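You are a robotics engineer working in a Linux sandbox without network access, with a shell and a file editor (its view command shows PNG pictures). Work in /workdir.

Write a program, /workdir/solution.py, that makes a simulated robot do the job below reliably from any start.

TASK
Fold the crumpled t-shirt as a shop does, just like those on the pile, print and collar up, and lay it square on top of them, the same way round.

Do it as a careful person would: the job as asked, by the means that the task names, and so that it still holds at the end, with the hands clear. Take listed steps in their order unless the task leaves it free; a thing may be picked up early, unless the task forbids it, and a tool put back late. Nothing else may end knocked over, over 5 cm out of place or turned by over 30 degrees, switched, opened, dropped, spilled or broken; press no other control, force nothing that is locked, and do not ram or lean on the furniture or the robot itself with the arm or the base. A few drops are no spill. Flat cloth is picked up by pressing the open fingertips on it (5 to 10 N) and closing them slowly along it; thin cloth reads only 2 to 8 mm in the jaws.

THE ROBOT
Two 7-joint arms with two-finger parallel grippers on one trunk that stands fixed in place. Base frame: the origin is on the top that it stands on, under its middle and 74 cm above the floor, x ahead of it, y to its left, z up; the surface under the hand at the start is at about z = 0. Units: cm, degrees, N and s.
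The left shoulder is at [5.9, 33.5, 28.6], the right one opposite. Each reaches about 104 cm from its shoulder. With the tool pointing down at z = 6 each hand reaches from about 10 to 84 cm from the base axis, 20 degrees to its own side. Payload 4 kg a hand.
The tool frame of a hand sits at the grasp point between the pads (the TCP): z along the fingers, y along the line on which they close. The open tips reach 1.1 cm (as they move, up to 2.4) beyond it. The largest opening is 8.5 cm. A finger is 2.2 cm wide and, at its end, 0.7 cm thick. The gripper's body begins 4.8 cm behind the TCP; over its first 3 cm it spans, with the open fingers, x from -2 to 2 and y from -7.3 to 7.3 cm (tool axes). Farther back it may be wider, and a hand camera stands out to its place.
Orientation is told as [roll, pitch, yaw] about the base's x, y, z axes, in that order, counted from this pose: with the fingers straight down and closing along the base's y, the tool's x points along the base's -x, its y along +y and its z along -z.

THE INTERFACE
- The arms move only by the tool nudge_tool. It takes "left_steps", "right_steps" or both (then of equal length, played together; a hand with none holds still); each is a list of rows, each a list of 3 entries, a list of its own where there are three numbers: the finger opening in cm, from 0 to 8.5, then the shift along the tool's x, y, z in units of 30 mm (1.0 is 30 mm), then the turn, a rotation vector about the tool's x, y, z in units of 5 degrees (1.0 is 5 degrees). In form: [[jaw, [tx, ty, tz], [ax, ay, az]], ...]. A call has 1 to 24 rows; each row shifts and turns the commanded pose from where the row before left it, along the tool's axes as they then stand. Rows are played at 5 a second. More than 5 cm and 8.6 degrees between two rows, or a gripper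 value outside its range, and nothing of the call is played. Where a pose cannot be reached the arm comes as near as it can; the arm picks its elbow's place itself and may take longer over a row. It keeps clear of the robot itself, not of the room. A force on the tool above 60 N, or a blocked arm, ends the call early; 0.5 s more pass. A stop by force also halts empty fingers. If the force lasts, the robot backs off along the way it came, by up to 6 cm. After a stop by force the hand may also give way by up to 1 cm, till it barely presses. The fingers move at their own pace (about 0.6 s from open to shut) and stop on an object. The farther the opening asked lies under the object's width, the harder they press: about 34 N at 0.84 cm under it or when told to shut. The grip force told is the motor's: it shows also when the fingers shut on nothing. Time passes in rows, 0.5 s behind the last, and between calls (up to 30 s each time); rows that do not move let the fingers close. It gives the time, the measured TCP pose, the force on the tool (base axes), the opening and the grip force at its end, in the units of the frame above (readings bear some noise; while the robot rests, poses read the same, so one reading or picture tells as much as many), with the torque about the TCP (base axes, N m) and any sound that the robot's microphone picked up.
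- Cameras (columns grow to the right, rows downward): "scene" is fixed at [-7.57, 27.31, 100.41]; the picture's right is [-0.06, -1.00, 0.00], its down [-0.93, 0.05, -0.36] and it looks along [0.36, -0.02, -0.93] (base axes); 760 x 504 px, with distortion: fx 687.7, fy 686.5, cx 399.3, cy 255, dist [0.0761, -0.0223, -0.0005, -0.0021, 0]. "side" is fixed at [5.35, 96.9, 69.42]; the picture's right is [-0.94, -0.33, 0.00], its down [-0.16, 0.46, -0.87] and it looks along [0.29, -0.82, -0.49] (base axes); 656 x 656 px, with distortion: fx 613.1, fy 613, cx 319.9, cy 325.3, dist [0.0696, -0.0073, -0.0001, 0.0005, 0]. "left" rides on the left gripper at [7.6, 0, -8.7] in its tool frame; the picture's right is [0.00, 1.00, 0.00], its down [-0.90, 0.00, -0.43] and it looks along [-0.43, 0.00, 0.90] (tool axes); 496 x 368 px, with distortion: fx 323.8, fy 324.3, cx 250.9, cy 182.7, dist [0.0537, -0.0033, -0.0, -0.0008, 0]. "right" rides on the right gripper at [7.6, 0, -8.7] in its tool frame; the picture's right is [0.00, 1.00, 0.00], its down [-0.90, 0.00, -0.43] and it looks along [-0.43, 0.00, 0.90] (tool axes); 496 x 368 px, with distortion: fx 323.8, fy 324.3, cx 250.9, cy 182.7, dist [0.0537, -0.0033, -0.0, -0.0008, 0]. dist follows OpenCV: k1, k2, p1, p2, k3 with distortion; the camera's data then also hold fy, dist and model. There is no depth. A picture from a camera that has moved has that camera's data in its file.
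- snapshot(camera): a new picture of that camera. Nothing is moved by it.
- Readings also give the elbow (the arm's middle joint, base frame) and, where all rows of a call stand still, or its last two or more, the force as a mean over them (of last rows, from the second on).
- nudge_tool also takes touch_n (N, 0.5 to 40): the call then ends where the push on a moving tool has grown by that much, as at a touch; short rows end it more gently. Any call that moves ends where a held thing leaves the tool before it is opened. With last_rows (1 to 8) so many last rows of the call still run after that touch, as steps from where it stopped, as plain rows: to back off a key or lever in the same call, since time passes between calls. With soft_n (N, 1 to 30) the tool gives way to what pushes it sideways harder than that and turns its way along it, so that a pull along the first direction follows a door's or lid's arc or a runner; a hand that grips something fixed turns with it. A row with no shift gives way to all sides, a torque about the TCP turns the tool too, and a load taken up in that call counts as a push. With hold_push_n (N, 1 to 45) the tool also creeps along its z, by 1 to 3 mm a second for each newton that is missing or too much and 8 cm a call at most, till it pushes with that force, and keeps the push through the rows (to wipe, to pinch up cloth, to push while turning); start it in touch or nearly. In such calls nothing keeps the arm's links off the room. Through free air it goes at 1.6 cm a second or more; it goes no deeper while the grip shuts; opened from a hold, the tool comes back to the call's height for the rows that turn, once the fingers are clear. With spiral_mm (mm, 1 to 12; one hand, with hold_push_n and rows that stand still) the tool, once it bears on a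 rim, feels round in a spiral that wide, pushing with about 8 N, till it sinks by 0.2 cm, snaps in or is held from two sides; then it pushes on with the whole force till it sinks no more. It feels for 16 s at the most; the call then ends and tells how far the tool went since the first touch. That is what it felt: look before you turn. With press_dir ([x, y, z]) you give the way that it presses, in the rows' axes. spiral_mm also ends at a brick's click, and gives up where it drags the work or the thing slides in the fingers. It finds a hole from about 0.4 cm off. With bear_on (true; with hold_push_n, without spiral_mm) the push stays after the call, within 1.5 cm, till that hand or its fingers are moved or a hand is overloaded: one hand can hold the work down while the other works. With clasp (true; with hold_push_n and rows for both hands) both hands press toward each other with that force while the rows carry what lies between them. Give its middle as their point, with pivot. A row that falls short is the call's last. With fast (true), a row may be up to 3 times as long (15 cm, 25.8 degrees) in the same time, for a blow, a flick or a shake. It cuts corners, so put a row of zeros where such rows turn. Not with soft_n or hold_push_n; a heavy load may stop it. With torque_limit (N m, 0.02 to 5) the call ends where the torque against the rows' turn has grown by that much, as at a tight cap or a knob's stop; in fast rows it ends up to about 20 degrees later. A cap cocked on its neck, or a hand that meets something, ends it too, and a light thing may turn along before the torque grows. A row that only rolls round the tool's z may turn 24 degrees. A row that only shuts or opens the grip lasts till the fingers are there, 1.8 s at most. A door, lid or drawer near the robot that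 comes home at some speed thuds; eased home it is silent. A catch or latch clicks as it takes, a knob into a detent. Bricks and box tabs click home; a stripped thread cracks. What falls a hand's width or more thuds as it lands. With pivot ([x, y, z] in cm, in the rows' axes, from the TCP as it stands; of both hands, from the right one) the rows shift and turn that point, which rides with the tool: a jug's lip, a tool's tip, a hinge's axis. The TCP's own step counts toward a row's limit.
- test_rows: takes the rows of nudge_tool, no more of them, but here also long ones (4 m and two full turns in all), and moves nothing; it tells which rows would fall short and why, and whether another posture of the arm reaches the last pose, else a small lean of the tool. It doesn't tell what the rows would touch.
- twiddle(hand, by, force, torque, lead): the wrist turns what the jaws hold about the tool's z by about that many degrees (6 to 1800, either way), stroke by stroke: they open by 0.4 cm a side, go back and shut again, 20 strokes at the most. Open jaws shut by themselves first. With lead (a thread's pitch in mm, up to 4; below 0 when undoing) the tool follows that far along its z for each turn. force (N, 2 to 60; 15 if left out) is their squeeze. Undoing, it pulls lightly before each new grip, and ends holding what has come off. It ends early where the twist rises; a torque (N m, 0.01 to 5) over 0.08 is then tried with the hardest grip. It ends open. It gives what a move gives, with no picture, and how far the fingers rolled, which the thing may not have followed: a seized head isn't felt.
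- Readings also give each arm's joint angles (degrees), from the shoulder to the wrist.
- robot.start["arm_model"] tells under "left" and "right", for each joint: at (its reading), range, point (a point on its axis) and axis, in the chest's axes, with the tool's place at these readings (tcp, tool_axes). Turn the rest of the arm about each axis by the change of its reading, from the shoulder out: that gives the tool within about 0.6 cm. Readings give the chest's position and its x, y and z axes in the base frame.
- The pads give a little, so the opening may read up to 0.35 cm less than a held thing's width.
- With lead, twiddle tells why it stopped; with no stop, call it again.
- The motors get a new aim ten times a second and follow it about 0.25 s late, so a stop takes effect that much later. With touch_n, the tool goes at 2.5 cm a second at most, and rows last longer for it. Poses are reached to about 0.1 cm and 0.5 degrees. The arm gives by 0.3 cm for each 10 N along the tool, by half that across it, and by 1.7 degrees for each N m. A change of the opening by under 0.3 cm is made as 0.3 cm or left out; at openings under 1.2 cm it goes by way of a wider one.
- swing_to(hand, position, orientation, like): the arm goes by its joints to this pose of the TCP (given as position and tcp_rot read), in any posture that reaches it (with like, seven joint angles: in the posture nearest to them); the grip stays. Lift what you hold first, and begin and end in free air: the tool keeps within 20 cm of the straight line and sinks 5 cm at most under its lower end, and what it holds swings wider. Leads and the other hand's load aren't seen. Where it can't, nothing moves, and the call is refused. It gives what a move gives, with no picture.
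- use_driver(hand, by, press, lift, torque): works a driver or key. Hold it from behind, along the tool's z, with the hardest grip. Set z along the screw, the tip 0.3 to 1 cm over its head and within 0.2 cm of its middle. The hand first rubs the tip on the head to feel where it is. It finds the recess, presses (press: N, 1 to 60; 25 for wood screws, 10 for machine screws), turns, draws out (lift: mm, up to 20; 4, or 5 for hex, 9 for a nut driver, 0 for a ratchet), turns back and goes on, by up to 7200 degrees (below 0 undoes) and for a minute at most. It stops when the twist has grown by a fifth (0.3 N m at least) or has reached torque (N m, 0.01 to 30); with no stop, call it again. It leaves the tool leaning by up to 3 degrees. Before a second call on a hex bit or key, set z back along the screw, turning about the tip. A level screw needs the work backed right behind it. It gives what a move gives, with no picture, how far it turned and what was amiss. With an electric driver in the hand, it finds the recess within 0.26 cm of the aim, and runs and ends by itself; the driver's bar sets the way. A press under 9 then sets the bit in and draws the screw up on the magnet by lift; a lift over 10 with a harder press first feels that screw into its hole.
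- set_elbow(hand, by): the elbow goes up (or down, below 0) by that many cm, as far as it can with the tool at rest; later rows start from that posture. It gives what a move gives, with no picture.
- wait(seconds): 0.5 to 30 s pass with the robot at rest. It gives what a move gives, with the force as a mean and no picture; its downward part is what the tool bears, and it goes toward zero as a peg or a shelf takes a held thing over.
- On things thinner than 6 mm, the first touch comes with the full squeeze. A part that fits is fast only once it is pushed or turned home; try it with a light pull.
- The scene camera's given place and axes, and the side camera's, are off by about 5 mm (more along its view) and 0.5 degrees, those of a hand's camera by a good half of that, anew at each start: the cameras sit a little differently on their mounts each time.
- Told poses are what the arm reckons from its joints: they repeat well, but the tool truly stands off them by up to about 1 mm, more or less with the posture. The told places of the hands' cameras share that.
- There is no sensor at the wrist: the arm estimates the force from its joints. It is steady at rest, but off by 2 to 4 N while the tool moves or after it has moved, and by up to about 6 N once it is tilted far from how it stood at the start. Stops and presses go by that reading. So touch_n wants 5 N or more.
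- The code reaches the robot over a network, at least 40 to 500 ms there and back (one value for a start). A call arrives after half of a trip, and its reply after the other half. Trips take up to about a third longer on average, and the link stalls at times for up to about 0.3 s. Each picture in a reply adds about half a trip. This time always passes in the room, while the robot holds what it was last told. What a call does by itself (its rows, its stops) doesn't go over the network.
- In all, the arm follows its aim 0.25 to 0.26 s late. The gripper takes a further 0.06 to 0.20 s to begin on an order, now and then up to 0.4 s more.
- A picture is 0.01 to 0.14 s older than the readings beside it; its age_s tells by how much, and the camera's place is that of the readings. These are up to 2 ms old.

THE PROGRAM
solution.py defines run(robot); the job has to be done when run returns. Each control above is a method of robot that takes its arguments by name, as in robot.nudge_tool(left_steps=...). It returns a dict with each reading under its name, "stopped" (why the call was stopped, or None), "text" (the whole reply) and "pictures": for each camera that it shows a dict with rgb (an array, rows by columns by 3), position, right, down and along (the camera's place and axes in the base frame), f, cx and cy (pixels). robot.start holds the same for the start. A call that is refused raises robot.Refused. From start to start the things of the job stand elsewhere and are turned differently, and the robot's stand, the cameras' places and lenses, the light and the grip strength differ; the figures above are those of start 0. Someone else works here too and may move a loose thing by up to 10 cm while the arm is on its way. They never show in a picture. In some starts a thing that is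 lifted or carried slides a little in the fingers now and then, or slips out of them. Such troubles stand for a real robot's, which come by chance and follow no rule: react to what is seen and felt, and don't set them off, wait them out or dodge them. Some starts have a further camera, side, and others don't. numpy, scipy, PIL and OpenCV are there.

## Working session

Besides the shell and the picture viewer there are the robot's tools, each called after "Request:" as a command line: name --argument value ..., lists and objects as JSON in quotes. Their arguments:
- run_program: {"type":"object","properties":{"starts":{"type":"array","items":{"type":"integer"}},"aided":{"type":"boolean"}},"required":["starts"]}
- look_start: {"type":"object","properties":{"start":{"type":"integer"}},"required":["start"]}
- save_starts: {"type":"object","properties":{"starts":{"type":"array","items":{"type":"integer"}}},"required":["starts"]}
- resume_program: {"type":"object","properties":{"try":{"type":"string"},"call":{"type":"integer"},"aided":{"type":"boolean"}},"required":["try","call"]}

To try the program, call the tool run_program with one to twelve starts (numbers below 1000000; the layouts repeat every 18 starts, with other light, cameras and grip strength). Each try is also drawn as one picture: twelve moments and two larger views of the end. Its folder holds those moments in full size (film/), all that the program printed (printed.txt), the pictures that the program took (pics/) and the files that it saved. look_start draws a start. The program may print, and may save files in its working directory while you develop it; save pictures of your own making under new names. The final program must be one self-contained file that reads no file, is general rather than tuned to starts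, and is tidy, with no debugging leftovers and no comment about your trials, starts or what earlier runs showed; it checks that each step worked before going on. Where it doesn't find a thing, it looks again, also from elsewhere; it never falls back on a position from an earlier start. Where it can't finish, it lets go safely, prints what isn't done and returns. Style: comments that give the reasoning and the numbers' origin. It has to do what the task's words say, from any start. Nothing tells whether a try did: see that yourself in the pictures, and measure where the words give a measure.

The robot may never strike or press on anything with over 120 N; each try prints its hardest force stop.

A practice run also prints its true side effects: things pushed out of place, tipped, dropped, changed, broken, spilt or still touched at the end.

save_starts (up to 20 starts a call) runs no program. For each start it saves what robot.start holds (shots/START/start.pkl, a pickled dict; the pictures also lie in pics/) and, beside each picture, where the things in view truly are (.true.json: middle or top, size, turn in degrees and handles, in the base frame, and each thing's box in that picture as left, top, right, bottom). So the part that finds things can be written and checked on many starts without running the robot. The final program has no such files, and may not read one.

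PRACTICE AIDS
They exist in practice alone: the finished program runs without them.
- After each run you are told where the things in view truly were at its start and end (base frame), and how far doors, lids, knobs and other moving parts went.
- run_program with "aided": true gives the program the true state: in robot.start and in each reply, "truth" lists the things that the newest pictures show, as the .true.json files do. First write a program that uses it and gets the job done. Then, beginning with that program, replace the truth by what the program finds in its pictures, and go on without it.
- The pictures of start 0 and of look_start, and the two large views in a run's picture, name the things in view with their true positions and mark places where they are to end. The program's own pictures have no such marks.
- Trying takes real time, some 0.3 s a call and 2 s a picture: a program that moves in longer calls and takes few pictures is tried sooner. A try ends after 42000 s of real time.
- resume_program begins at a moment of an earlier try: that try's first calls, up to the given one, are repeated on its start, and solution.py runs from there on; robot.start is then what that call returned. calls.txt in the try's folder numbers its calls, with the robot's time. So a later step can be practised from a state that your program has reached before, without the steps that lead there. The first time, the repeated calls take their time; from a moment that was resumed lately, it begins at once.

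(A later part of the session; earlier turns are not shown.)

```bash
cd /workdir && cat dev/h_job.py
```

```text
# ---------------------------------------------------------------- choosing the next step

# Where the side folds are pinched, at the shoulder and at the hem. They bulge out to the pile's half width of
# 9.45 cm, most at the shoulders, where the folded sleeves push.
FOLD_AT = (7.2, 8.0)
HALF_AT = -23.4  # where the cross fold is pinched: the pile's length below the collar, and the fold's own bend
SHOULDER_Y, HEM_Y = -3.4, -38.4
V = dict(fold=FOLD_AT)  #DBG


def note(*what):  #DBG
    pass  #DBG


def tip_lay(shirt, place):
    """By the one tip near this place; whatever then trails is a corner of the shirt."""
    tip, into = shirt.tip_near(place)
    return Lay([tip + 2.8 * into], [bearing(into)], bearing(-into), 0,
               np.array([(-3, 2), (3, 2), (11, -22), (9, -43), (-9, -43), (-11, -22)]), flips=(False,), play=45, spare=6)


def corner_lay(shirt, places, span, depth):
    """By the two tips near these places, whichever corners they are."""
    tips, intos = zip(*(shirt.tip_near(p) for p in places))
    points = [tip + 2.8 * into for tip, into in zip(tips, intos)]
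    shape = np.array([(-span / 2, 1), (span / 2, 1), (17, -8), (15, -depth), (-15, -depth), (-17, -8)])
    return Lay(points, [bearing(into) for into in intos], facing(points, shirt.centre), span, shape,
               splay=60, spare=max(depth - 34, 4))


class EdgeLay(Lay):
    """A lay by two points along one edge. `holds` tell for each where it is on the pattern, so that it is known
    how the shirt will lie, where it is on the table, and the bearing along which to close (None: across the edge)."""

    def __init__(self, fit, holds, span, flip=False, outline=PATTERN, **options):
        grips, points, closings = zip(*holds)
        out, self.grips = facing(points, fit.world(MIDDLE)), np.multiply(grips, (-1 if flip else 1, 1))
        self.middle, self.normal = self.grips.mean(0), facing(self.grips, MIDDLE)
        super().__init__(points, [out if c is None else c for c in closings], out, span,
                         (outline - self.middle) @ turn2(self.normal - 90), flips=(flip,), spare=8,
                         lean=0 if flip else 22, **options)

    def frame(self, end, toward):
        collar = toward + 90 - self.normal
        return Frame(end - turn2(collar - 90) @ self.middle, collar)


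def flat_hold(fit, x, y):
    return (x, y), fit.world((x, y)), None


def corner_hold(fit, corner, grip):
    tip, into = fit.shirt.tip_near(fit.world(corner), 5.5)
    return grip, tip + 2.8 * into, bearing(into)


def hem_hold(fit, side):
    return corner_hold(fit, (side * HALF_WIDTH, -LENGTH), (side * 14, -39))


def side_lay(fit, side, flip):
    """By the hem's corner and the sleeve on one side. A flip folds the held edge over, which does least harm here."""
    if fit.shown((side * 8, -0.3), (side * 13.5, -2.8), (side * 18, -5.8)) > 0.8:
        upper = flat_hold(fit, side * 17, -7.5)
    else:
        upper = corner_hold(fit, (side * 24, -10), (side * 21.5, -11))
    return EdgeLay(fit, [upper, hem_hold(fit, side)], 38, flip)


ARMS_DOWN = np.clip(PATTERN, (-20, -99), (20, 99))  # the sleeves droop when the shirt hangs by an end


def hem_lay(fit, flip):
    """By both corners of the hem, which lets the neck fall open."""
    return EdgeLay(fit, [hem_hold(fit, s) for s in SIDES], 32, flip, ARMS_DOWN)


def shoulder_lay(fit):
    """By both shoulders, which lets the hem fall open."""
    xs = [s * np.clip(fit.side_at(s, -6) - 2.5, 6.5, 12) for s in SIDES]
    holds = [flat_hold(fit, x, fit.end_at(1, x) - 2.6) for x in xs]
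    return EdgeLay(fit, holds, xs[1] - xs[0] + 0.4, outline=ARMS_DOWN, known=True, play=15)


def fold_line(fit, xs):
    """Where a side fold is pinched: just inside the shoulder seam and the hem."""
    return np.array([(xs[0], fit.end_at(1, xs[0]) - 2.8), (xs[1], fit.end_at(-1, xs[1]) + 2.8)])


def usual_fold_line(side):
    return np.c_[np.multiply(side, FOLD_AT), (SHOULDER_Y, HEM_Y)]


def folding_lay(fit, xs):
    """By a fold line: its flap hangs behind the body and ends up under it, and the other side falls open."""
    grips = fold_line(fit, xs)
    return EdgeLay(fit, [flat_hold(fit, *g) for g in grips], np.linalg.norm(grips[0] - grips[1]) + 0.4, known=True, play=15)


def cross_line(middle=0.):
    return np.array([(middle + s * 6.4, HALF_AT) for s in SIDES])


def plan_opening(arms, lay):
    """Placed so that the first fold is in reach."""
    def merit(ends, toward):
        frame = lay.frame(ends, toward)
        return sum(0.5 * arms.room.ease.pair(*map(frame.world, usual_fold_line(s))) for s in SIDES)

    return lay.plan(arms, merit)


def plan_folding(arms, lay):
    """Placed so that the other two folds are possible."""
    room = arms.room
    later = [(usual_fold_line(-np.sign(lay.middle[0])), SIDE_TUCK), (cross_line(), HEM_TUCK)]

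    def merit(ends, toward):
        return sum(room.ease.pair(*map(lay.frame(ends, toward).world, grips)) for grips, _ in later)

    def check(end, toward):
        tucks = [Tuck(lay.frame(end, toward), *fold) for fold in later]
        if not all(tuck.plan(room) for tuck in tucks):
            return np.inf
        return sum(tuck.carry.strain / 3 + 2 * max(0.8 - tuck.carry.slack, 0) for tuck in tucks)

    return lay.plan(arms, merit, check)


def plan_bunch(arms, lay):
    """Placed so that two hands can reach both ends of what trails."""
    return lay.plan(arms, lambda ends, toward: 2 * arms.room.ease.pair(ends, ends - 38 * heading(toward)))


class Job:
    """Looks at the shirt, takes the step that its state calls for, and looks again.
    Each step returns the points at which the shirt is to be looked for next."""
    ROUNDS = 45  # a run without mishap takes about 10
    MISHAPS = 8
    ATTEMPTS = 3  # at laying it on the pile
    LAY_WORTH = 8  # how much awkwardness of a plan weighs as much as one more lay

    def __init__(self, arms):
        self.arms, self.room = arms, arms.room
        self.last, self.used = (None, None), collections.Counter()
        self.refolds, self.attempts, self.at_pile = 0, 0, False
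        self.undone = 'the shirt is not yet spread out, folded or on the pile'

    def look(self, points):
        arms = self.arms
        try:
            return see_shirt(arms, points)
        except Trouble:
            return see_shirt(arms, take_off(arms) if self.at_pile else
                             patch(survey(arms, [arms.picture('scene')], self.room.pile), 24))

    def run(self):
        arms, room, pictures, mishaps = self.arms, self.room, self.arms.robot.start['pictures'], 0
        cams = [arms.mark(name, pictures[name]) for name in ('scene', 'side', 'left', 'right') if name in pictures]
        expected = patch(survey(arms, cams), 20)
        room.waiting = {h: drawn_in(room, h, arms.joints(h)) for h in HANDS}
        room.ease = Ease(room)
        for _ in range(self.ROUNDS):
            try:
                expected = self.step(self.look(expected))
            except Trouble as trouble:
                note('TROUBLE', trouble)  #DBG
                mishaps, self.last = mishaps + 1, (None, None)
                if mishaps > self.MISHAPS:
                    raise
                put_down = free_hands(arms)
                expected = expected if put_down is None else put_down
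            if expected is None:
                return
        raise Trouble('it would not lie well enough')

    def step(self, shirt):
        fit, self.at_pile = Fit(shirt), False
        if shirt.print and shirt.area < 620 and fit.end_at(-1, 0) > -29:
            packet = Packet(shirt)
            note('PACKET', packet.size.round(1), 'jut %.1f fill %.2f' % (packet.jutting, packet.filled), packet.disc.round(1), packet.fault(), [round(packet.side_at(1, y) + packet.side_at(-1, y), 1) for y in range(8, -10, -4)], self.room.pile.local(packet.origin).round(1), round(wrap(packet.collar - self.room.pile.collar)))  #DBG
            self.used.clear()
            if not packet.fault() or self.refolds >= self.ATTEMPTS:
                return self.deliver(packet)
            self.refolds += 1
        elif shirt.print:
            expected = self.fold(fit)
            if expected is not None:
                return expected
        self.undone = 'the shirt is not yet spread out, folded or on the pile'
        return self.spread(Fit(shirt) if shirt.print else fit)

    def best_of(self, options):
        """Performs the best of the lays (further lays that it leaves to do, kind, lay, planner), if any can be
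        planned. A kind that was used lately without getting on counts for less."""
        best = None
        for to_go, kind, lay, planner in sorted(options, key=lambda o: o[0] + 0.7 * self.used[o[1]]):
            handicap = self.LAY_WORTH * (to_go + 0.7 * self.used[kind])
            if handicap + 2 > (best[0] if best else 4.5 * self.LAY_WORTH):
                break
            if planner(self.arms, lay) and (best is None or handicap + lay.cost < best[0]):
                best = handicap + lay.cost, kind, lay
            note('  option', kind, to_go, getattr(lay, 'cost', None))  #DBG
        if best is None:
            return None
        _, kind, lay = best
        note('LAY', kind, 'cost %.1f' % lay.cost, lay.end, round(lay.toward), 'flip', lay.flip, lay.carry.hands, 'strain %.1f slack %.1f' % (lay.carry.strain, lay.carry.slack))  #DBG
        self.used[kind] += 1
        held = lay.perform(self.arms)
        note('held', held)  #DBG
        self.last = (kind, [t.tips[-1, :2] for t in lay.carry.tracks]) if held else (None, None)
        return lay.expected

    def spread(self, fit):
        """One step toward a shirt that lies open and face up."""
        shirt, (kind, ends) = fit.shirt, self.last
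        hull = cv2.convexHull(shirt.outline.astype(np.float32))[:, 0]
        options = self.edge_lays(fit) if shirt.print or (shirt.area > 700 and fit.agreement > 0.3) else []
        if kind == 'tip':
            far = hull[np.linalg.norm(hull - ends[0], axis=1).argmax()]
            options.append((2, 'pair', corner_lay(shirt, [ends[0], far], 48, 31), lambda arms, lay: lay.plan(arms)))
        elif kind in ('pair', 'apex'):
            # What hung lowest between two corners is a third one.
            apex = hull[abs((hull - ends[0]) @ turn2(90) @ unit(ends[1] - ends[0])).argmax()]
            options += [(3, 'apex', corner_lay(shirt, [apex, end], 42, 43), lambda arms, lay: lay.plan(arms)) for end in ends]
        if shirt.area > 700:
            apart = np.linalg.norm(hull[:, None] - hull, axis=-1)
            widest = hull[list(np.unravel_index(apart.argmax(), apart.shape))]
            options.append((3.2, 'pair', corner_lay(shirt, widest, 48, 31), lambda arms, lay: lay.plan(arms)))
        expected = self.best_of(options)
        for place in sorted(hull, key=lambda p: -np.linalg.norm(p - shirt.centre))[::3]:
            if expected is None:
                self.used.clear()
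                expected = self.best_of([(0, 'tip', tip_lay(shirt, place), plan_bunch)])
        if expected is None:
            raise Trouble('no corner of the shirt is within reach')
        return expected

    def edge_lays(self, fit):
        """Hanging pulls out the folds that run along the held edge, so it is best held opposite to them."""
        up = fit.face_up()
        sides = [s for s in SIDES if fit.shown((s * HALF_WIDTH, -20), (s * HALF_WIDTH, 3 - LENGTH), within=1.8) > 0.7]
        neck = fit.shown((-9, -0.7), (-5.2, 1), (0, 0), (5.2, 1), (9, -0.7), within=1.8) > 0.85
        hem = fit.shown((-11, -LENGTH), (11, -LENGTH), within=2.2) > 0.8
        note('OPEN agreement %.2f' % fit.agreement, 'up', up, 'sides', sides, 'neck', neck, 'hem', hem)  #DBG
        options = [((0.5 if neck and hem else 1) + 0.3 * (not up), 'side', side_lay(fit, s, not up)) for s in sides]
        if hem:
            options.append((2 if not up else 0.8 if neck else 0.2, 'hem', hem_lay(fit, not up)))
        if neck and up:
            options.append((1.2 if hem else 0.8, 'shoulders', shoulder_lay(fit)))
        return [option + (plan_opening,) for option in options]

    def fold(self, fit):
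        """One folding step for a shirt whose print shows; None if it does not lie well enough for any."""
        narrow = [s for s in SIDES if all(4 < fit.side_at(s, y) < 12 for y in range(-6, -37, -3))]
        folds = fit.square_up(narrow) if narrow else {}
        skew = abs(wrap(fit.collar - fit.shirt.print[1]))

        def whole(side):
            return all(-2.8 < fit.end_at(1, x) < 2.5 and -2.5 < fit.end_at(-1, x) + LENGTH < 3.5 for x in (0, 6 * side))

        folded = [s for s in narrow if skew < 8 and 6 < folds[s].min() and folds[s].max() < 10.6 and whole(s)]
        flat = [s for s in SIDES if min(fit.side_at(s, y) for y in range(-5, -37, -3)) > 12.5 and whole(s)]
        note('FOLD?', 'folded', folded, 'flat', flat, 'skew %.1f' % skew, [np.round([fit.side_at(s, y) for y in range(-5, -39, -3)], 1).tolist() for s in SIDES], np.round([[fit.end_at(e, x) for x in (-8.5, -6, 0, 6, 8.5)] for e in (1, -1)], 1).tolist())  #DBG
        if len(folded) == 2:
            grips = cross_line((folds[1][5:7] - folds[-1][5:7]).mean() / 2)
            self.undone = 'the shirt is folded lengthwise only, and not on the pile'
            if self.tuck(Tuck(fit, grips, HEM_TUCK), 4):
                return patch(fit.world((0, -14)), 16, 2)
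        elif folded and flat:
            # The second fold makes up half of what the first is off.
            off = np.array([folds[folded[0]][:3].mean(), folds[folded[0]][-3:].mean()]) - V['fold'] - 0.3
            grips = fold_line(fit, flat[0] * (V['fold'] - np.clip(off / 2, -0.6, 0.6)))
            if self.tuck(Tuck(fit, grips, SIDE_TUCK), 3.5):
                return patch(fit.world(MIDDLE), 24)
        lines = [np.multiply(s, V['fold']) for s in flat] or [s * (folds[s][[0, -1]] - 2) for s in folded]
        return self.best_of([(0, 'fold', folding_lay(fit, xs), plan_folding) for xs in lines])

    def tuck(self, tuck, opening):
        if not (tuck.plan(self.room, tries=6) and self.arms.find_ways(tuck.carry.approach) is not None):
            return False
        note('TUCK', tuck.carry.hands, 'strain %.1f slack %.1f' % (tuck.carry.strain, tuck.carry.slack))  #DBG
        self.last = (None, None)
        carry_out(self.arms, tuck.carry, tuck.out, opening)
        return True

    def deliver(self, packet):
        """One step toward the top of the pile; None when the shirt lies there as it should."""
        arms, room, length = self.arms, self.room, packet.size[1]
        self.undone = 'the shirt is folded, but not on the pile'
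        if in_berth(room.pile, packet):
            note_pile(room, self.pile_picture(0))
            climb = Climb(packet, length)
            if in_berth(room.pile, packet) and climb.plan(room, tries=8) and arms.find_ways(climb.carry.approach) is not None:
                note('CLIMB', climb.carry.hands, 'strain %.1f slack %.1f' % (climb.carry.strain, climb.carry.slack), [t.leans[[0, -1]].round().tolist() for t in climb.carry.tracks])  #DBG
                return self.stack(climb, packet)
        berth = next((frame for frame in berths(room, length)[:14] if Climb(frame, length).plan(room)), None)
        if berth is None:
            raise Trouble('two hands cannot reach over the pile')
        return patch(slide(arms, sliding_course(room, packet, berth)), 16, 2)

    def pile_picture(self, above):
        pile = self.room.pile
        return look_at(self.arms, patch(pile.centre, 16, pile.top + above), heights=(38, 44))

    def stack(self, climb, packet):
        arms, carry, pile = self.arms, climb.carry, self.room.pile
        if not pinch(arms, carry, 4):
            let_go(arms, carry.hands)
            return patch(packet.origin, 16, 2)
        self.at_pile = True
        arms.must_play(carry.paths(1), stride=3)
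        if holding(arms, carry.hands) != carry.hands:
            return free_hands(arms)
        let_go(arms, carry.hands, heading(pile.collar + 180))
        self.attempts += 1
        fault = fault_on_pile(pile, self.pile_picture(2))
        note('FAULT', fault)  #DBG
        if fault and self.attempts >= self.ATTEMPTS:
            print('Not done: the shirt is on the pile, but %s.' % fault)
        elif fault:
            return take_off(arms)
        return None


def run(robot):
    job = Job(Arms(robot, Room()))
    try:
        job.run()
    except (Trouble, robot.Refused) as trouble:
        print('Not done: %s (%s).' % (job.undone, trouble))
        free_hands(job.arms)
```

```bash
cd /workdir && cat dig.sh big.py raw.py show.py dv.py mkres.py; ls runs | tail -30
```

```text
#!/bin/bash
r=$1; shift
for s in "$@"; do echo == $s $(grep -o 'real=[0-9]*' runs/${r}_start$s/log.txt | tail -1); grep -v '^   \|^SEE end\|^held True\|^  File\|^Traceb\|^$' runs/${r}_start$s/log.txt | sed 's/np.float64//g; s/\[[01]\.[0-9]*, \[\[.*//; s/\(FOLD?.*skew [0-9.]*\).*/\1/; s/strain/st/; s/slack/sl/; s/.left./L/; s/.right./R/' | cut -c1-150 | awk '/^SEE/{printf "\n"} {printf "%s | ", $0} END{print ""}'; done
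# big.py run start:see ... : larger top views
from dv import *
from t_t1 import sees
import sys
ims=[]
for a in sys.argv[2:]:
    s,k=a.split(':'); fs=sees(sys.argv[1],s)[int(k)]; c=loadcam(fs[-1] if int(k)<0 else fs[0]); t=[t for t in c['truth'] if 'neck' in t][0]
    C=np.array(t['own_corners']); ang=bearing(np.array(t['neck'][:2])-np.array(t['centre'][:2]))
    ch=Chart(t['centre'][:2],26,8,ang-90); im=ch.warp(c,t['centre'][2]+.3,c['rgb'])[0][::-1]; im=(255*(im.clip(0,255)/255)**.75).astype(np.uint8).copy()
    for l,p in zip('hHsSn',t['own_corners']+[t['neck']]):
        u,v=ch.pixel(p[:2]); cv2.putText(im,l,(int(u)-4,ch.n-int(v)+4),0,.45,(255,0,0),1)
    for g in range(0,ch.n,40): im[:6,g]=0; im[g,:6]=0
    cv2.putText(im,f"{a} {t['lies_open']} top {t['top_z']}",(9,20),0,.5,(200,0,0),1); ims.append(im)
tile(ims,min(4,len(ims)),'view/a.png')
# raw.py RUN START [cols] [width] [idx]: all saved pictures of a run
from dv import *
import sys
d=f'runs/{sys.argv[1]}_start{sys.argv[2]}'; a=sys.argv[3:]+[None]*3; W=int(a[1] or 400); ims=[]; fs=sorted(glob.glob(d+'/cam*.pkl'))
if a[2]: fs=[fs[int(i)] for i in a[2].split(',')]
for f in fs:
    c=loadcam(f); im=c['rgb']; t=[t for t in c['truth'] or [] if 'neck' in t]
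    if c['name'] in('scene','side') and t:
        u,v=project(c,np.array(t[0]['centre'])).astype(int); u=np.clip(u,140,im.shape[1]-140); v=np.clip(v,104,im.shape[0]-104); im=im[v-104:v+104,u-140:u+140]
    im=cv2.resize(im,(W,int(W*im.shape[0]/im.shape[1])),interpolation=cv2.INTER_AREA if im.shape[1]>W else cv2.INTER_CUBIC); im=(255*(im.clip(0,255)/255)**.75).astype(np.uint8).copy()
    cv2.putText(im,f[-7:-4]+c['name'],(5,15),0,.5,(200,0,0),1); ims.append(im)
tile(ims,int(a[0] or 5),'view/a.png')
for line in open(d+'/log.txt'):
    if not line.startswith('   ') : print(line.strip()[:260])
    elif '!!' in line: print(line.strip()[:160])
# show.py RUN START [cols]: log digest + top views of each SEE + raw pictures taken in between
from dv import *
from t_t1 import sees
import sys,re
run,s=sys.argv[1:3]; d=f'runs/{run}_start{s}'; ims=[]; raw=[]; last=None; pend=[]
for line in open(d+'/log.txt'):
    m=re.match(r'\s+#(\d+) snapshot',line)
    if m and glob.glob(f'{d}/cam{int(m[1]):03d}.pkl'): pend.append(f'{d}/cam{int(m[1]):03d}.pkl')
    if line.startswith('SEE'):
        c=loadcam(pend.pop()); t=[t for t in c['truth'] if 'neck' in t]; raw+=pend; pend=[]
        if not t: continue
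        t=t[0]; ang=bearing(np.array(t['neck'][:2])-np.array(t['centre'][:2]))
        ch=Chart(t['centre'][:2],25,7,ang-90); im=ch.warp(c,t['centre'][2]+.3,c['rgb'])[0][::-1]; im=(255*(im.clip(0,255)/255)**.75).astype(np.uint8).copy()
        for l,p in zip('hHsSn',t['own_corners']+[t['neck']]):
            u,v=ch.pixel(p[:2]); cv2.putText(im,l,(int(u)-4,ch.n-int(v)+4),0,.45,(255,0,0),1)
        for g in range(0,ch.n,35): im[:6,g]=0; im[g,:6]=0
        cv2.putText(im,f"{line.split()[1]} open {t['lies_open']} top {t['top_z']}",(9,20),0,.5,(200,0,0),1); ims.append(im)
    if not line.startswith('   '): print(line.strip()[:230])
    elif '!!' in line: print(line.strip()[:160])
raw+=pend
if len(sys.argv)>3: raw=[raw[int(i)] for i in sys.argv[3].split(',') if i]
for f in raw:
    c=loadcam(f); im=cv2.resize(c['rgb'],(350,int(350*c['rgb'].shape[0]/c['rgb'].shape[1])),interpolation=cv2.INTER_AREA); im=(255*(im.clip(0,255)/255)**.75).astype(np.uint8).copy()
    cv2.putText(im,f[-7:-4]+c['name'],(5,15),0,.5,(200,0,0),1); ims.append(im)
tile(ims,min(5,len(ims)),'view/a.png'); print(line[:80] if 0 else re.findall(r'real=\d+',open(d+'/log.txt').read())[-1])
import glob,pickle
for _f in sorted(glob.glob('/workdir/dev/[a-h]_*.py')): exec(open(_f).read())
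def loadcam(f):
    c=pickle.load(open(f,'rb')); h,w=c['rgb'].shape[:2]
    c['hidden']=np.unpackbits(c['hidden'])[:h*w].reshape(h,w)>0; c['rgb']=c['rgb'].astype(np.float32); return c
def startcams(i):
    d=pickle.load(open(f'/workdir/shots/{i}/start.pkl','rb')); J={h:d[h+'_joint angles'] for h in HANDS}
    return {c:dict(p,rgb=balanced(p['rgb']),hidden=hidden_by_robot(p,c,J)) for c,p in d['pictures'].items()}
def tile(ims,cols,f):
    h=max(i.shape[0] for i in ims); w=max(i.shape[1] for i in ims)
    ims=[np.pad(np.clip(i,0,255).astype(np.uint8),((0,h-i.shape[0]),(0,w-i.shape[1]),(0,0))) for i in ims]
    ims+= [ims[0]*0]*(-len(ims)%cols)
    cv2.imwrite(f,np.vstack([np.hstack(ims[i:i+cols]) for i in range(0,len(ims),cols)])[:,:,::-1])
import json,time
def truth_of(s):
    T={}
    for f in sorted(glob.glob(f'/workdir/shots/{s}/pics/*.true.json')):
        for t in json.load(open(f))['things']: T[tuple(t['centre'])]=t
    return list(T.values())
def room_of(s):
    import os
    f=f'/tmp/room{s}.pkl'
    room=Room()
    if os.path.exists(f): room.__dict__.update(pickle.load(open(f,'rb')))
    else:
        for c in list(startcams(s).values())+[loadcam(f) for f in sorted(glob.glob(f'/workdir/runs/007_start{s}/cam*.pkl'))]: room.add(c); room.fit()
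        pickle.dump({k:v for k,v in room.__dict__.items() if k not in('chart','waiting')},open(f,'wb'))
    T=truth_of(s); P=[t for t in T if 'folded' in t['name']]
    t=max(P,key=lambda t:t['centre'][2]) if P else dict(centre=[.9,52.1],yaw=74)
    room.pile=Pile(np.array(t['centre'][:2])-2.25*heading(t['yaw']+90),t['yaw']+90,6.2)
    return room,[t for t in T if 'neck' in t][0]
class Draw:
    def __init__(s,room,title=''):
        s.im=np.full((450,450,3),255,np.uint8); s.poly(room.corners,(150,150,150)); s.poly(room.pile.box(0),(0,150,150))
        s.line([room.pile.centre,room.pile.centre+11*heading(room.pile.collar)],(0,150,150))
        for p in((6,33),(6,-33),(0,0)): cv2.circle(s.im,tuple(s.px(p)),12,(0,0,0),1)
        n,o=room.sides[room.back]; t=np.array([-n[1],n[0]]); s.line([n*(o+2)-t*90,n*(o+2)+t*90],(150,80,0))
        cv2.putText(s.im,title,(3,14),0,.45,(0,0,0),1)
    def px(s,p): p=np.asarray(p,float); return np.stack([225-p[...,1]*2.5,270-p[...,0]*2.5],-1).astype(np.int32)
    def poly(s,p,c): cv2.polylines(s.im,[s.px(np.asarray(p)[:,:2])],True,c,1)
    def line(s,p,c): cv2.polylines(s.im,[s.px(np.asarray(p)[:,:2])],False,c,1)
    def carry(s,c):
        for t in c.tracks:
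            col=(255,0,0) if t.hand=='left' else (0,0,255); s.line(t.tips,col); cv2.circle(s.im,tuple(s.px(t.tips[0,:2])),3,col,-1)
from dv import *
import sys
run,s=sys.argv[1],int(sys.argv[2]); room=Room()
for c in list(startcams(s).values())+[loadcam(f) for f in sorted(glob.glob(f'runs/{run}_start{s}/cam*.pkl'))]: room.add(c); room.fit()
t=max([t for t in truth_of(s) if 'folded' in t['name']],key=lambda t:t['centre'][2])
D={k:getattr(room,k) for k in('angle','axes','lo','hi','corners','sides','back','walls')}
open('dev/r_state.py','w').write('''

from numpy import array
ROOM=%r
def note(*a): print(*a)
_n = [0]
def tr(arms): return [t for t in arms.robot.truth or [] if 'neck' in t]
def look(arms, points, z=0.5, **options):
    shirt = see_shirt(arms, points, z, **options); t = tr(arms)
    print('SEE', _n[0], 'area %%.0f blue %%.0f' %% (shirt.area, shirt.blue.sum() / 16), t and [t[0][k] for k in ('lies_open', 'own_corners', 'neck', 'top_z')]); _n[0] += 1
    return shirt
def resumed(robot):
    Room.add=lambda s,c:None; Room.fit=lambda s:None
    room=Room(); room.__dict__.update(ROOM); room.pile=Pile(np.array(%r)-2.25*heading(%r),%r,6.2)
    pics={h:robot.snapshot(camera=h)['pictures'][h] for h in HANDS}
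    robot.start=dict(robot.start,pictures=pics); arms=Arms(robot,room)
    arms.state=robot.wait(seconds=0.5); arms.jaw={h:min(8.5,round(arms.gap(h),1)) if arms.gap(h)>1.2 else 0 for h in HANDS}
    room.ease=Ease(room)
    return room,arms
'''%(D,t['centre'][:2],t['yaw']+90,t['yaw']+90))
009_start7
009_start9
010_start17
011_start17
012_start17
013_start17
014_start17
015_start17
016_start1
016_start12
016_start13
016_start17
016_start2
016_start3
016_start5
016_start7
017_start17
018_start17
019_start17
020_start17
021_start17
022_start17
023_start0
023_start10
023_start11
023_start15
023_start3
023_start4
023_start6
023_start9
```

```bash
cd /workdir && cat dry.py; cat t_s.py; cat t_t1.py | head -40
```

```text
"""dry run of solution.py on a kinematic stand-in with an ideal shirt: dry.py starts..."""
import sys,os,pickle,time,numpy as np,cv2
sys.path.insert(0,'/workdir')
from fake import Fake
import dv
def dry(i,face_up=True,mirror=1):
    G={}; exec(open('/workdir/solution.py').read(),G)
    src,t=dv.room_of(i); P=G['PATTERN']; T2=G['turn2']; H=G['heading']; Fr=G['Frame']
    S=dict(poly=np.array(t['centre'][:2])+np.array([H(a)*(11+2*np.cos(np.radians(4*a))) for a in range(0,360,10)]),up=False,frame=None,whole=False,draw=[])
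    def survey(arms,*a):
        arms.room.__dict__.update({k:v for k,v in src.__dict__.items() if k not in('chart','pile','waiting','ease')})
        arms.room.pile=G['Pile'](src.pile.centre-2.25*H(src.pile.collar),src.pile.collar,6.2); return np.array(t['centre'][:2])
    G['survey']=survey; G['Room'].add=lambda s,c:None; G['Room'].fit=lambda s:None; G['note_pile']=lambda r,c:True
    def init(s,room,cams,near,z):
        s.chart=ch=G['Chart'](near,62,4); s.mask=ch.fill(S['poly']); s.known=s.mask|True; s.rgb=np.zeros((ch.n,ch.n,3),np.float32)
        s.blue=G['shrink'](s.mask,30)&S['up']; s.area=s.mask.sum()/16; s.points=ch.cells()[s.mask]; s.cut_off=[]; s.centre=s.points.mean(0)
        s.outline=ch.world(max(cv2.findContours(s.mask.astype(np.uint8),cv2.RETR_EXTERNAL,cv2.CHAIN_APPROX_NONE)[0],key=len)[:,0])
        s.print=(S['frame'].world(G['DISC']),S['frame'].collar,4.7) if S['up'] and S['whole'] else None
    G['Sighting'].__init__=init
    def show(title,carry):
        d=dv.Draw(src,title); d.poly(S['poly'],(0,160,0)); d.carry(carry); S['draw'].append(d); return d
    perform=G['Lay'].perform
    def lay(s,arms,*a,**k):
        d=show(f'{i} {type(s).__name__} {s.cost:.1f}',s.carry)
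        r=perform(s,arms,*a,**k); A=T2(s.toward-90)
        if not s.two: S['poly']=s.end+np.array([(0,2),(8,-10),(9,-25),(0,-43),(-8,-25),(-6,-10)])@A.T
        elif s.splay:
            a,b=np.array([24.2,-10]),np.array([-15.8,-41.2]); part=np.array([a,(13.5,-2.8),(5.2,1),(0,0),(-5.2,1),(-13.5,-2.8),(-24.2,-10),(-19,-18),(-15.8,-16.6),b])
            ends=[t.tips[-1,:2] for t in s.carry.tracks]; u=G['unit'](ends[0]-ends[1]); e=G['unit'](a-b); n=np.array([-e[1],e[0]])
            S['poly']=s.end+((part-(a+b)/2)@e)[:,None]*u-((part-(a+b)/2)@n)[:,None]*H(s.toward); S['up']=face_up
        else:
            S['frame']=s.frame(s.end,s.toward); S['local']=L=P.copy(); S['up']^=bool(s.flip); S['whole']=True
            sd=np.sign(s.middle[0])
            if s.known and abs(s.middle[0])>5: L[:,0]=sd*np.minimum(sd*L[:,0],8.2)
            S['poly']=S['frame'].world(L)
        d.poly(S['poly'],(0,0,0)); return r
    G['Lay'].perform=lay
    co=G['carry_out']
    def carry_out(arms,carry,*a,**k):
        show(f'{i} carry {carry.strain:.1f}',carry)
        r=co(arms,carry,*a,**k); L=S['local']; L[:,0]=np.clip(L[:,0],-9,9)
        if a[1]==4: L[:,1]=np.maximum(L[:,1],-22); S['frame']=Fr(S['frame'].world((0,-4)),S['frame'].collar)
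        S['poly']=S['frame'].world(L); return r
    G['carry_out']=carry_out
    sl=G['slide']
    def slide(arms,poses):
        d=dv.Draw(src,f'{i} slide'); d.poly(S['poly'],(0,160,0)); d.line(poses[:,:2],(255,0,0)); S['draw'].append(d)
        p=sl(arms,poses); k=poses[np.linalg.norm(poses[:,:2]-p,axis=1).argmin()]; S['frame']=Fr(k[:2]+10.5*H(k[2]),k[2]); S['poly']=S['frame'].world(S['local']); d.poly(S['poly'],(0,0,0)); return p
    G['slide']=slide; G['fault_on_pile']=lambda *a:None
    st=G['Job'].stack
    def stack(s,c,p): show(f'{i} climb {c.carry.strain:.1f}',c.carry); return st(s,c,p)
    G['Job'].stack=stack; G['Fit'].face_up=lambda s:S['up']
    r=Fake(i,G); r.st['stopped']=None; t0=time.time(); G['run'](r)
    print('==',i,'%.0f s'%(time.time()-t0)); os.system("grep -v '^   [ #]\\|^SEE\\|^FOLD\\|^held\\|^span\\|^OPEN\\|^PACK\\|^FAULT\\|^  opt\\|^VARI\\|^  File\\|^Traceb' log.txt | cut -c1-170")
    ims=[cv2.resize(d.im,(300,300),interpolation=cv2.INTER_AREA) for d in S['draw']]; pickle.dump(ims,open('draw.pkl','wb'))
    return G,S
if __name__=='__main__':
    os.chdir('/workdir')
    if sys.argv[1]=='view':
        rows=[pickle.load(open(f'/tmp/fk{i}/draw.pkl','rb'))[:9] for i in sys.argv[2:]]; n=max(map(len,rows))
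        dv.tile([im for r in rows for im in r+[r[0]*0]*(n-len(r))],n,'view/a.png'); sys.exit()
    for i in map(int,sys.argv[1:]):
        os.chdir('/workdir'); os.makedirs(f'/tmp/fk{i}',exist_ok=True); dv.room_of(i); os.chdir(f'/tmp/fk{i}'); dry(i); sys.stdout.flush()
from dv import *
def note(*a): print(*a)
ims=[]
for s,st in ((17,(36,22,79)),(15,(35,5,90)),(14,(18,15,0)),(14,(-20,5,90)),(5,(35,20,180)),(8,(20,-5,135))):
    room,_=room_of(s); room.waiting={h:drawn_in(room,h) for h in HANDS}; room.ease=Ease(room); p=room.pile; t0=time.time()
    P=sliding_course(room,Frame(np.array(st[:2],float),st[2]),Frame(p.world((0,25.7)),p.collar)); print(time.time()-t0)
    d=Draw(room,str(s))
    for q in P[::2]: d.poly(Frame(q[:2],q[2]).world([(-9.5,-11),(9.5,-11),(9.5,10.5),(-9.5,10.5)]),(200,0,0))
    ims.append(d.im)
tile(ims,3,'view/a.png')
from dv import *
import re
def sees(run,s):
    d=f'runs/{run}_start{s}'; out=[]; cur=[]
    for line in open(d+'/log.txt'):
        m=re.match(r'\s+#(\d+) snapshot',line)
        if m: cur.append(f'{d}/cam{int(m.group(1)):03d}.pkl')
        if line.startswith('SEE'): out.append(cur); cur=[]
    return out
if __name__=='__main__':
  ims=[]
  for s,k in((0,4),(6,3),(9,4),(2,3),(30,4),(6,4)):
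    cams=[loadcam(f) for f in sees('008',s)[k]]; t=[t for t in cams[-1]['truth'] if 'neck' in t][0]
    c=np.array(t['own_corners'])[:,:2]; n=np.array(t['neck'][:2]); room,_=room_of(s%18)
    S=Sighting(room,cams,np.array(t['centre'][:2]))
    pr=read_prints(cams[0],n,30,.5); a=pr[0][1] if pr else bearing(n-c[:2].mean(0))
    ch=Chart(n-22*heading(a),28,10,a-90); xy=ch.cells()
    im=np.dstack([S.chart.read(S.rgb[...,i],xy) for i in range(3)])[::-1].clip(0,255).astype(np.uint8).copy()
    for g in range(-25,26,5):
        p=int(ch.n/2+g*10); cv2.line(im,(p,0),(p,ch.n),(255,255,0) if g==0 else (200,200,255),1)
    for g in range(0,46,5):
        p=int(ch.n/2-220+g*10); cv2.line(im,(0,p),(ch.n,p),(255,255,0) if g==0 else (200,200,255),1)
    print(s,k,np.round((c-n)@turn2(a-90),1).tolist(),[np.round((p[0]-n)@turn2(a-90),1) for p in pr]); ims.append(im)
  tile(ims,3,'view/a.png')
```

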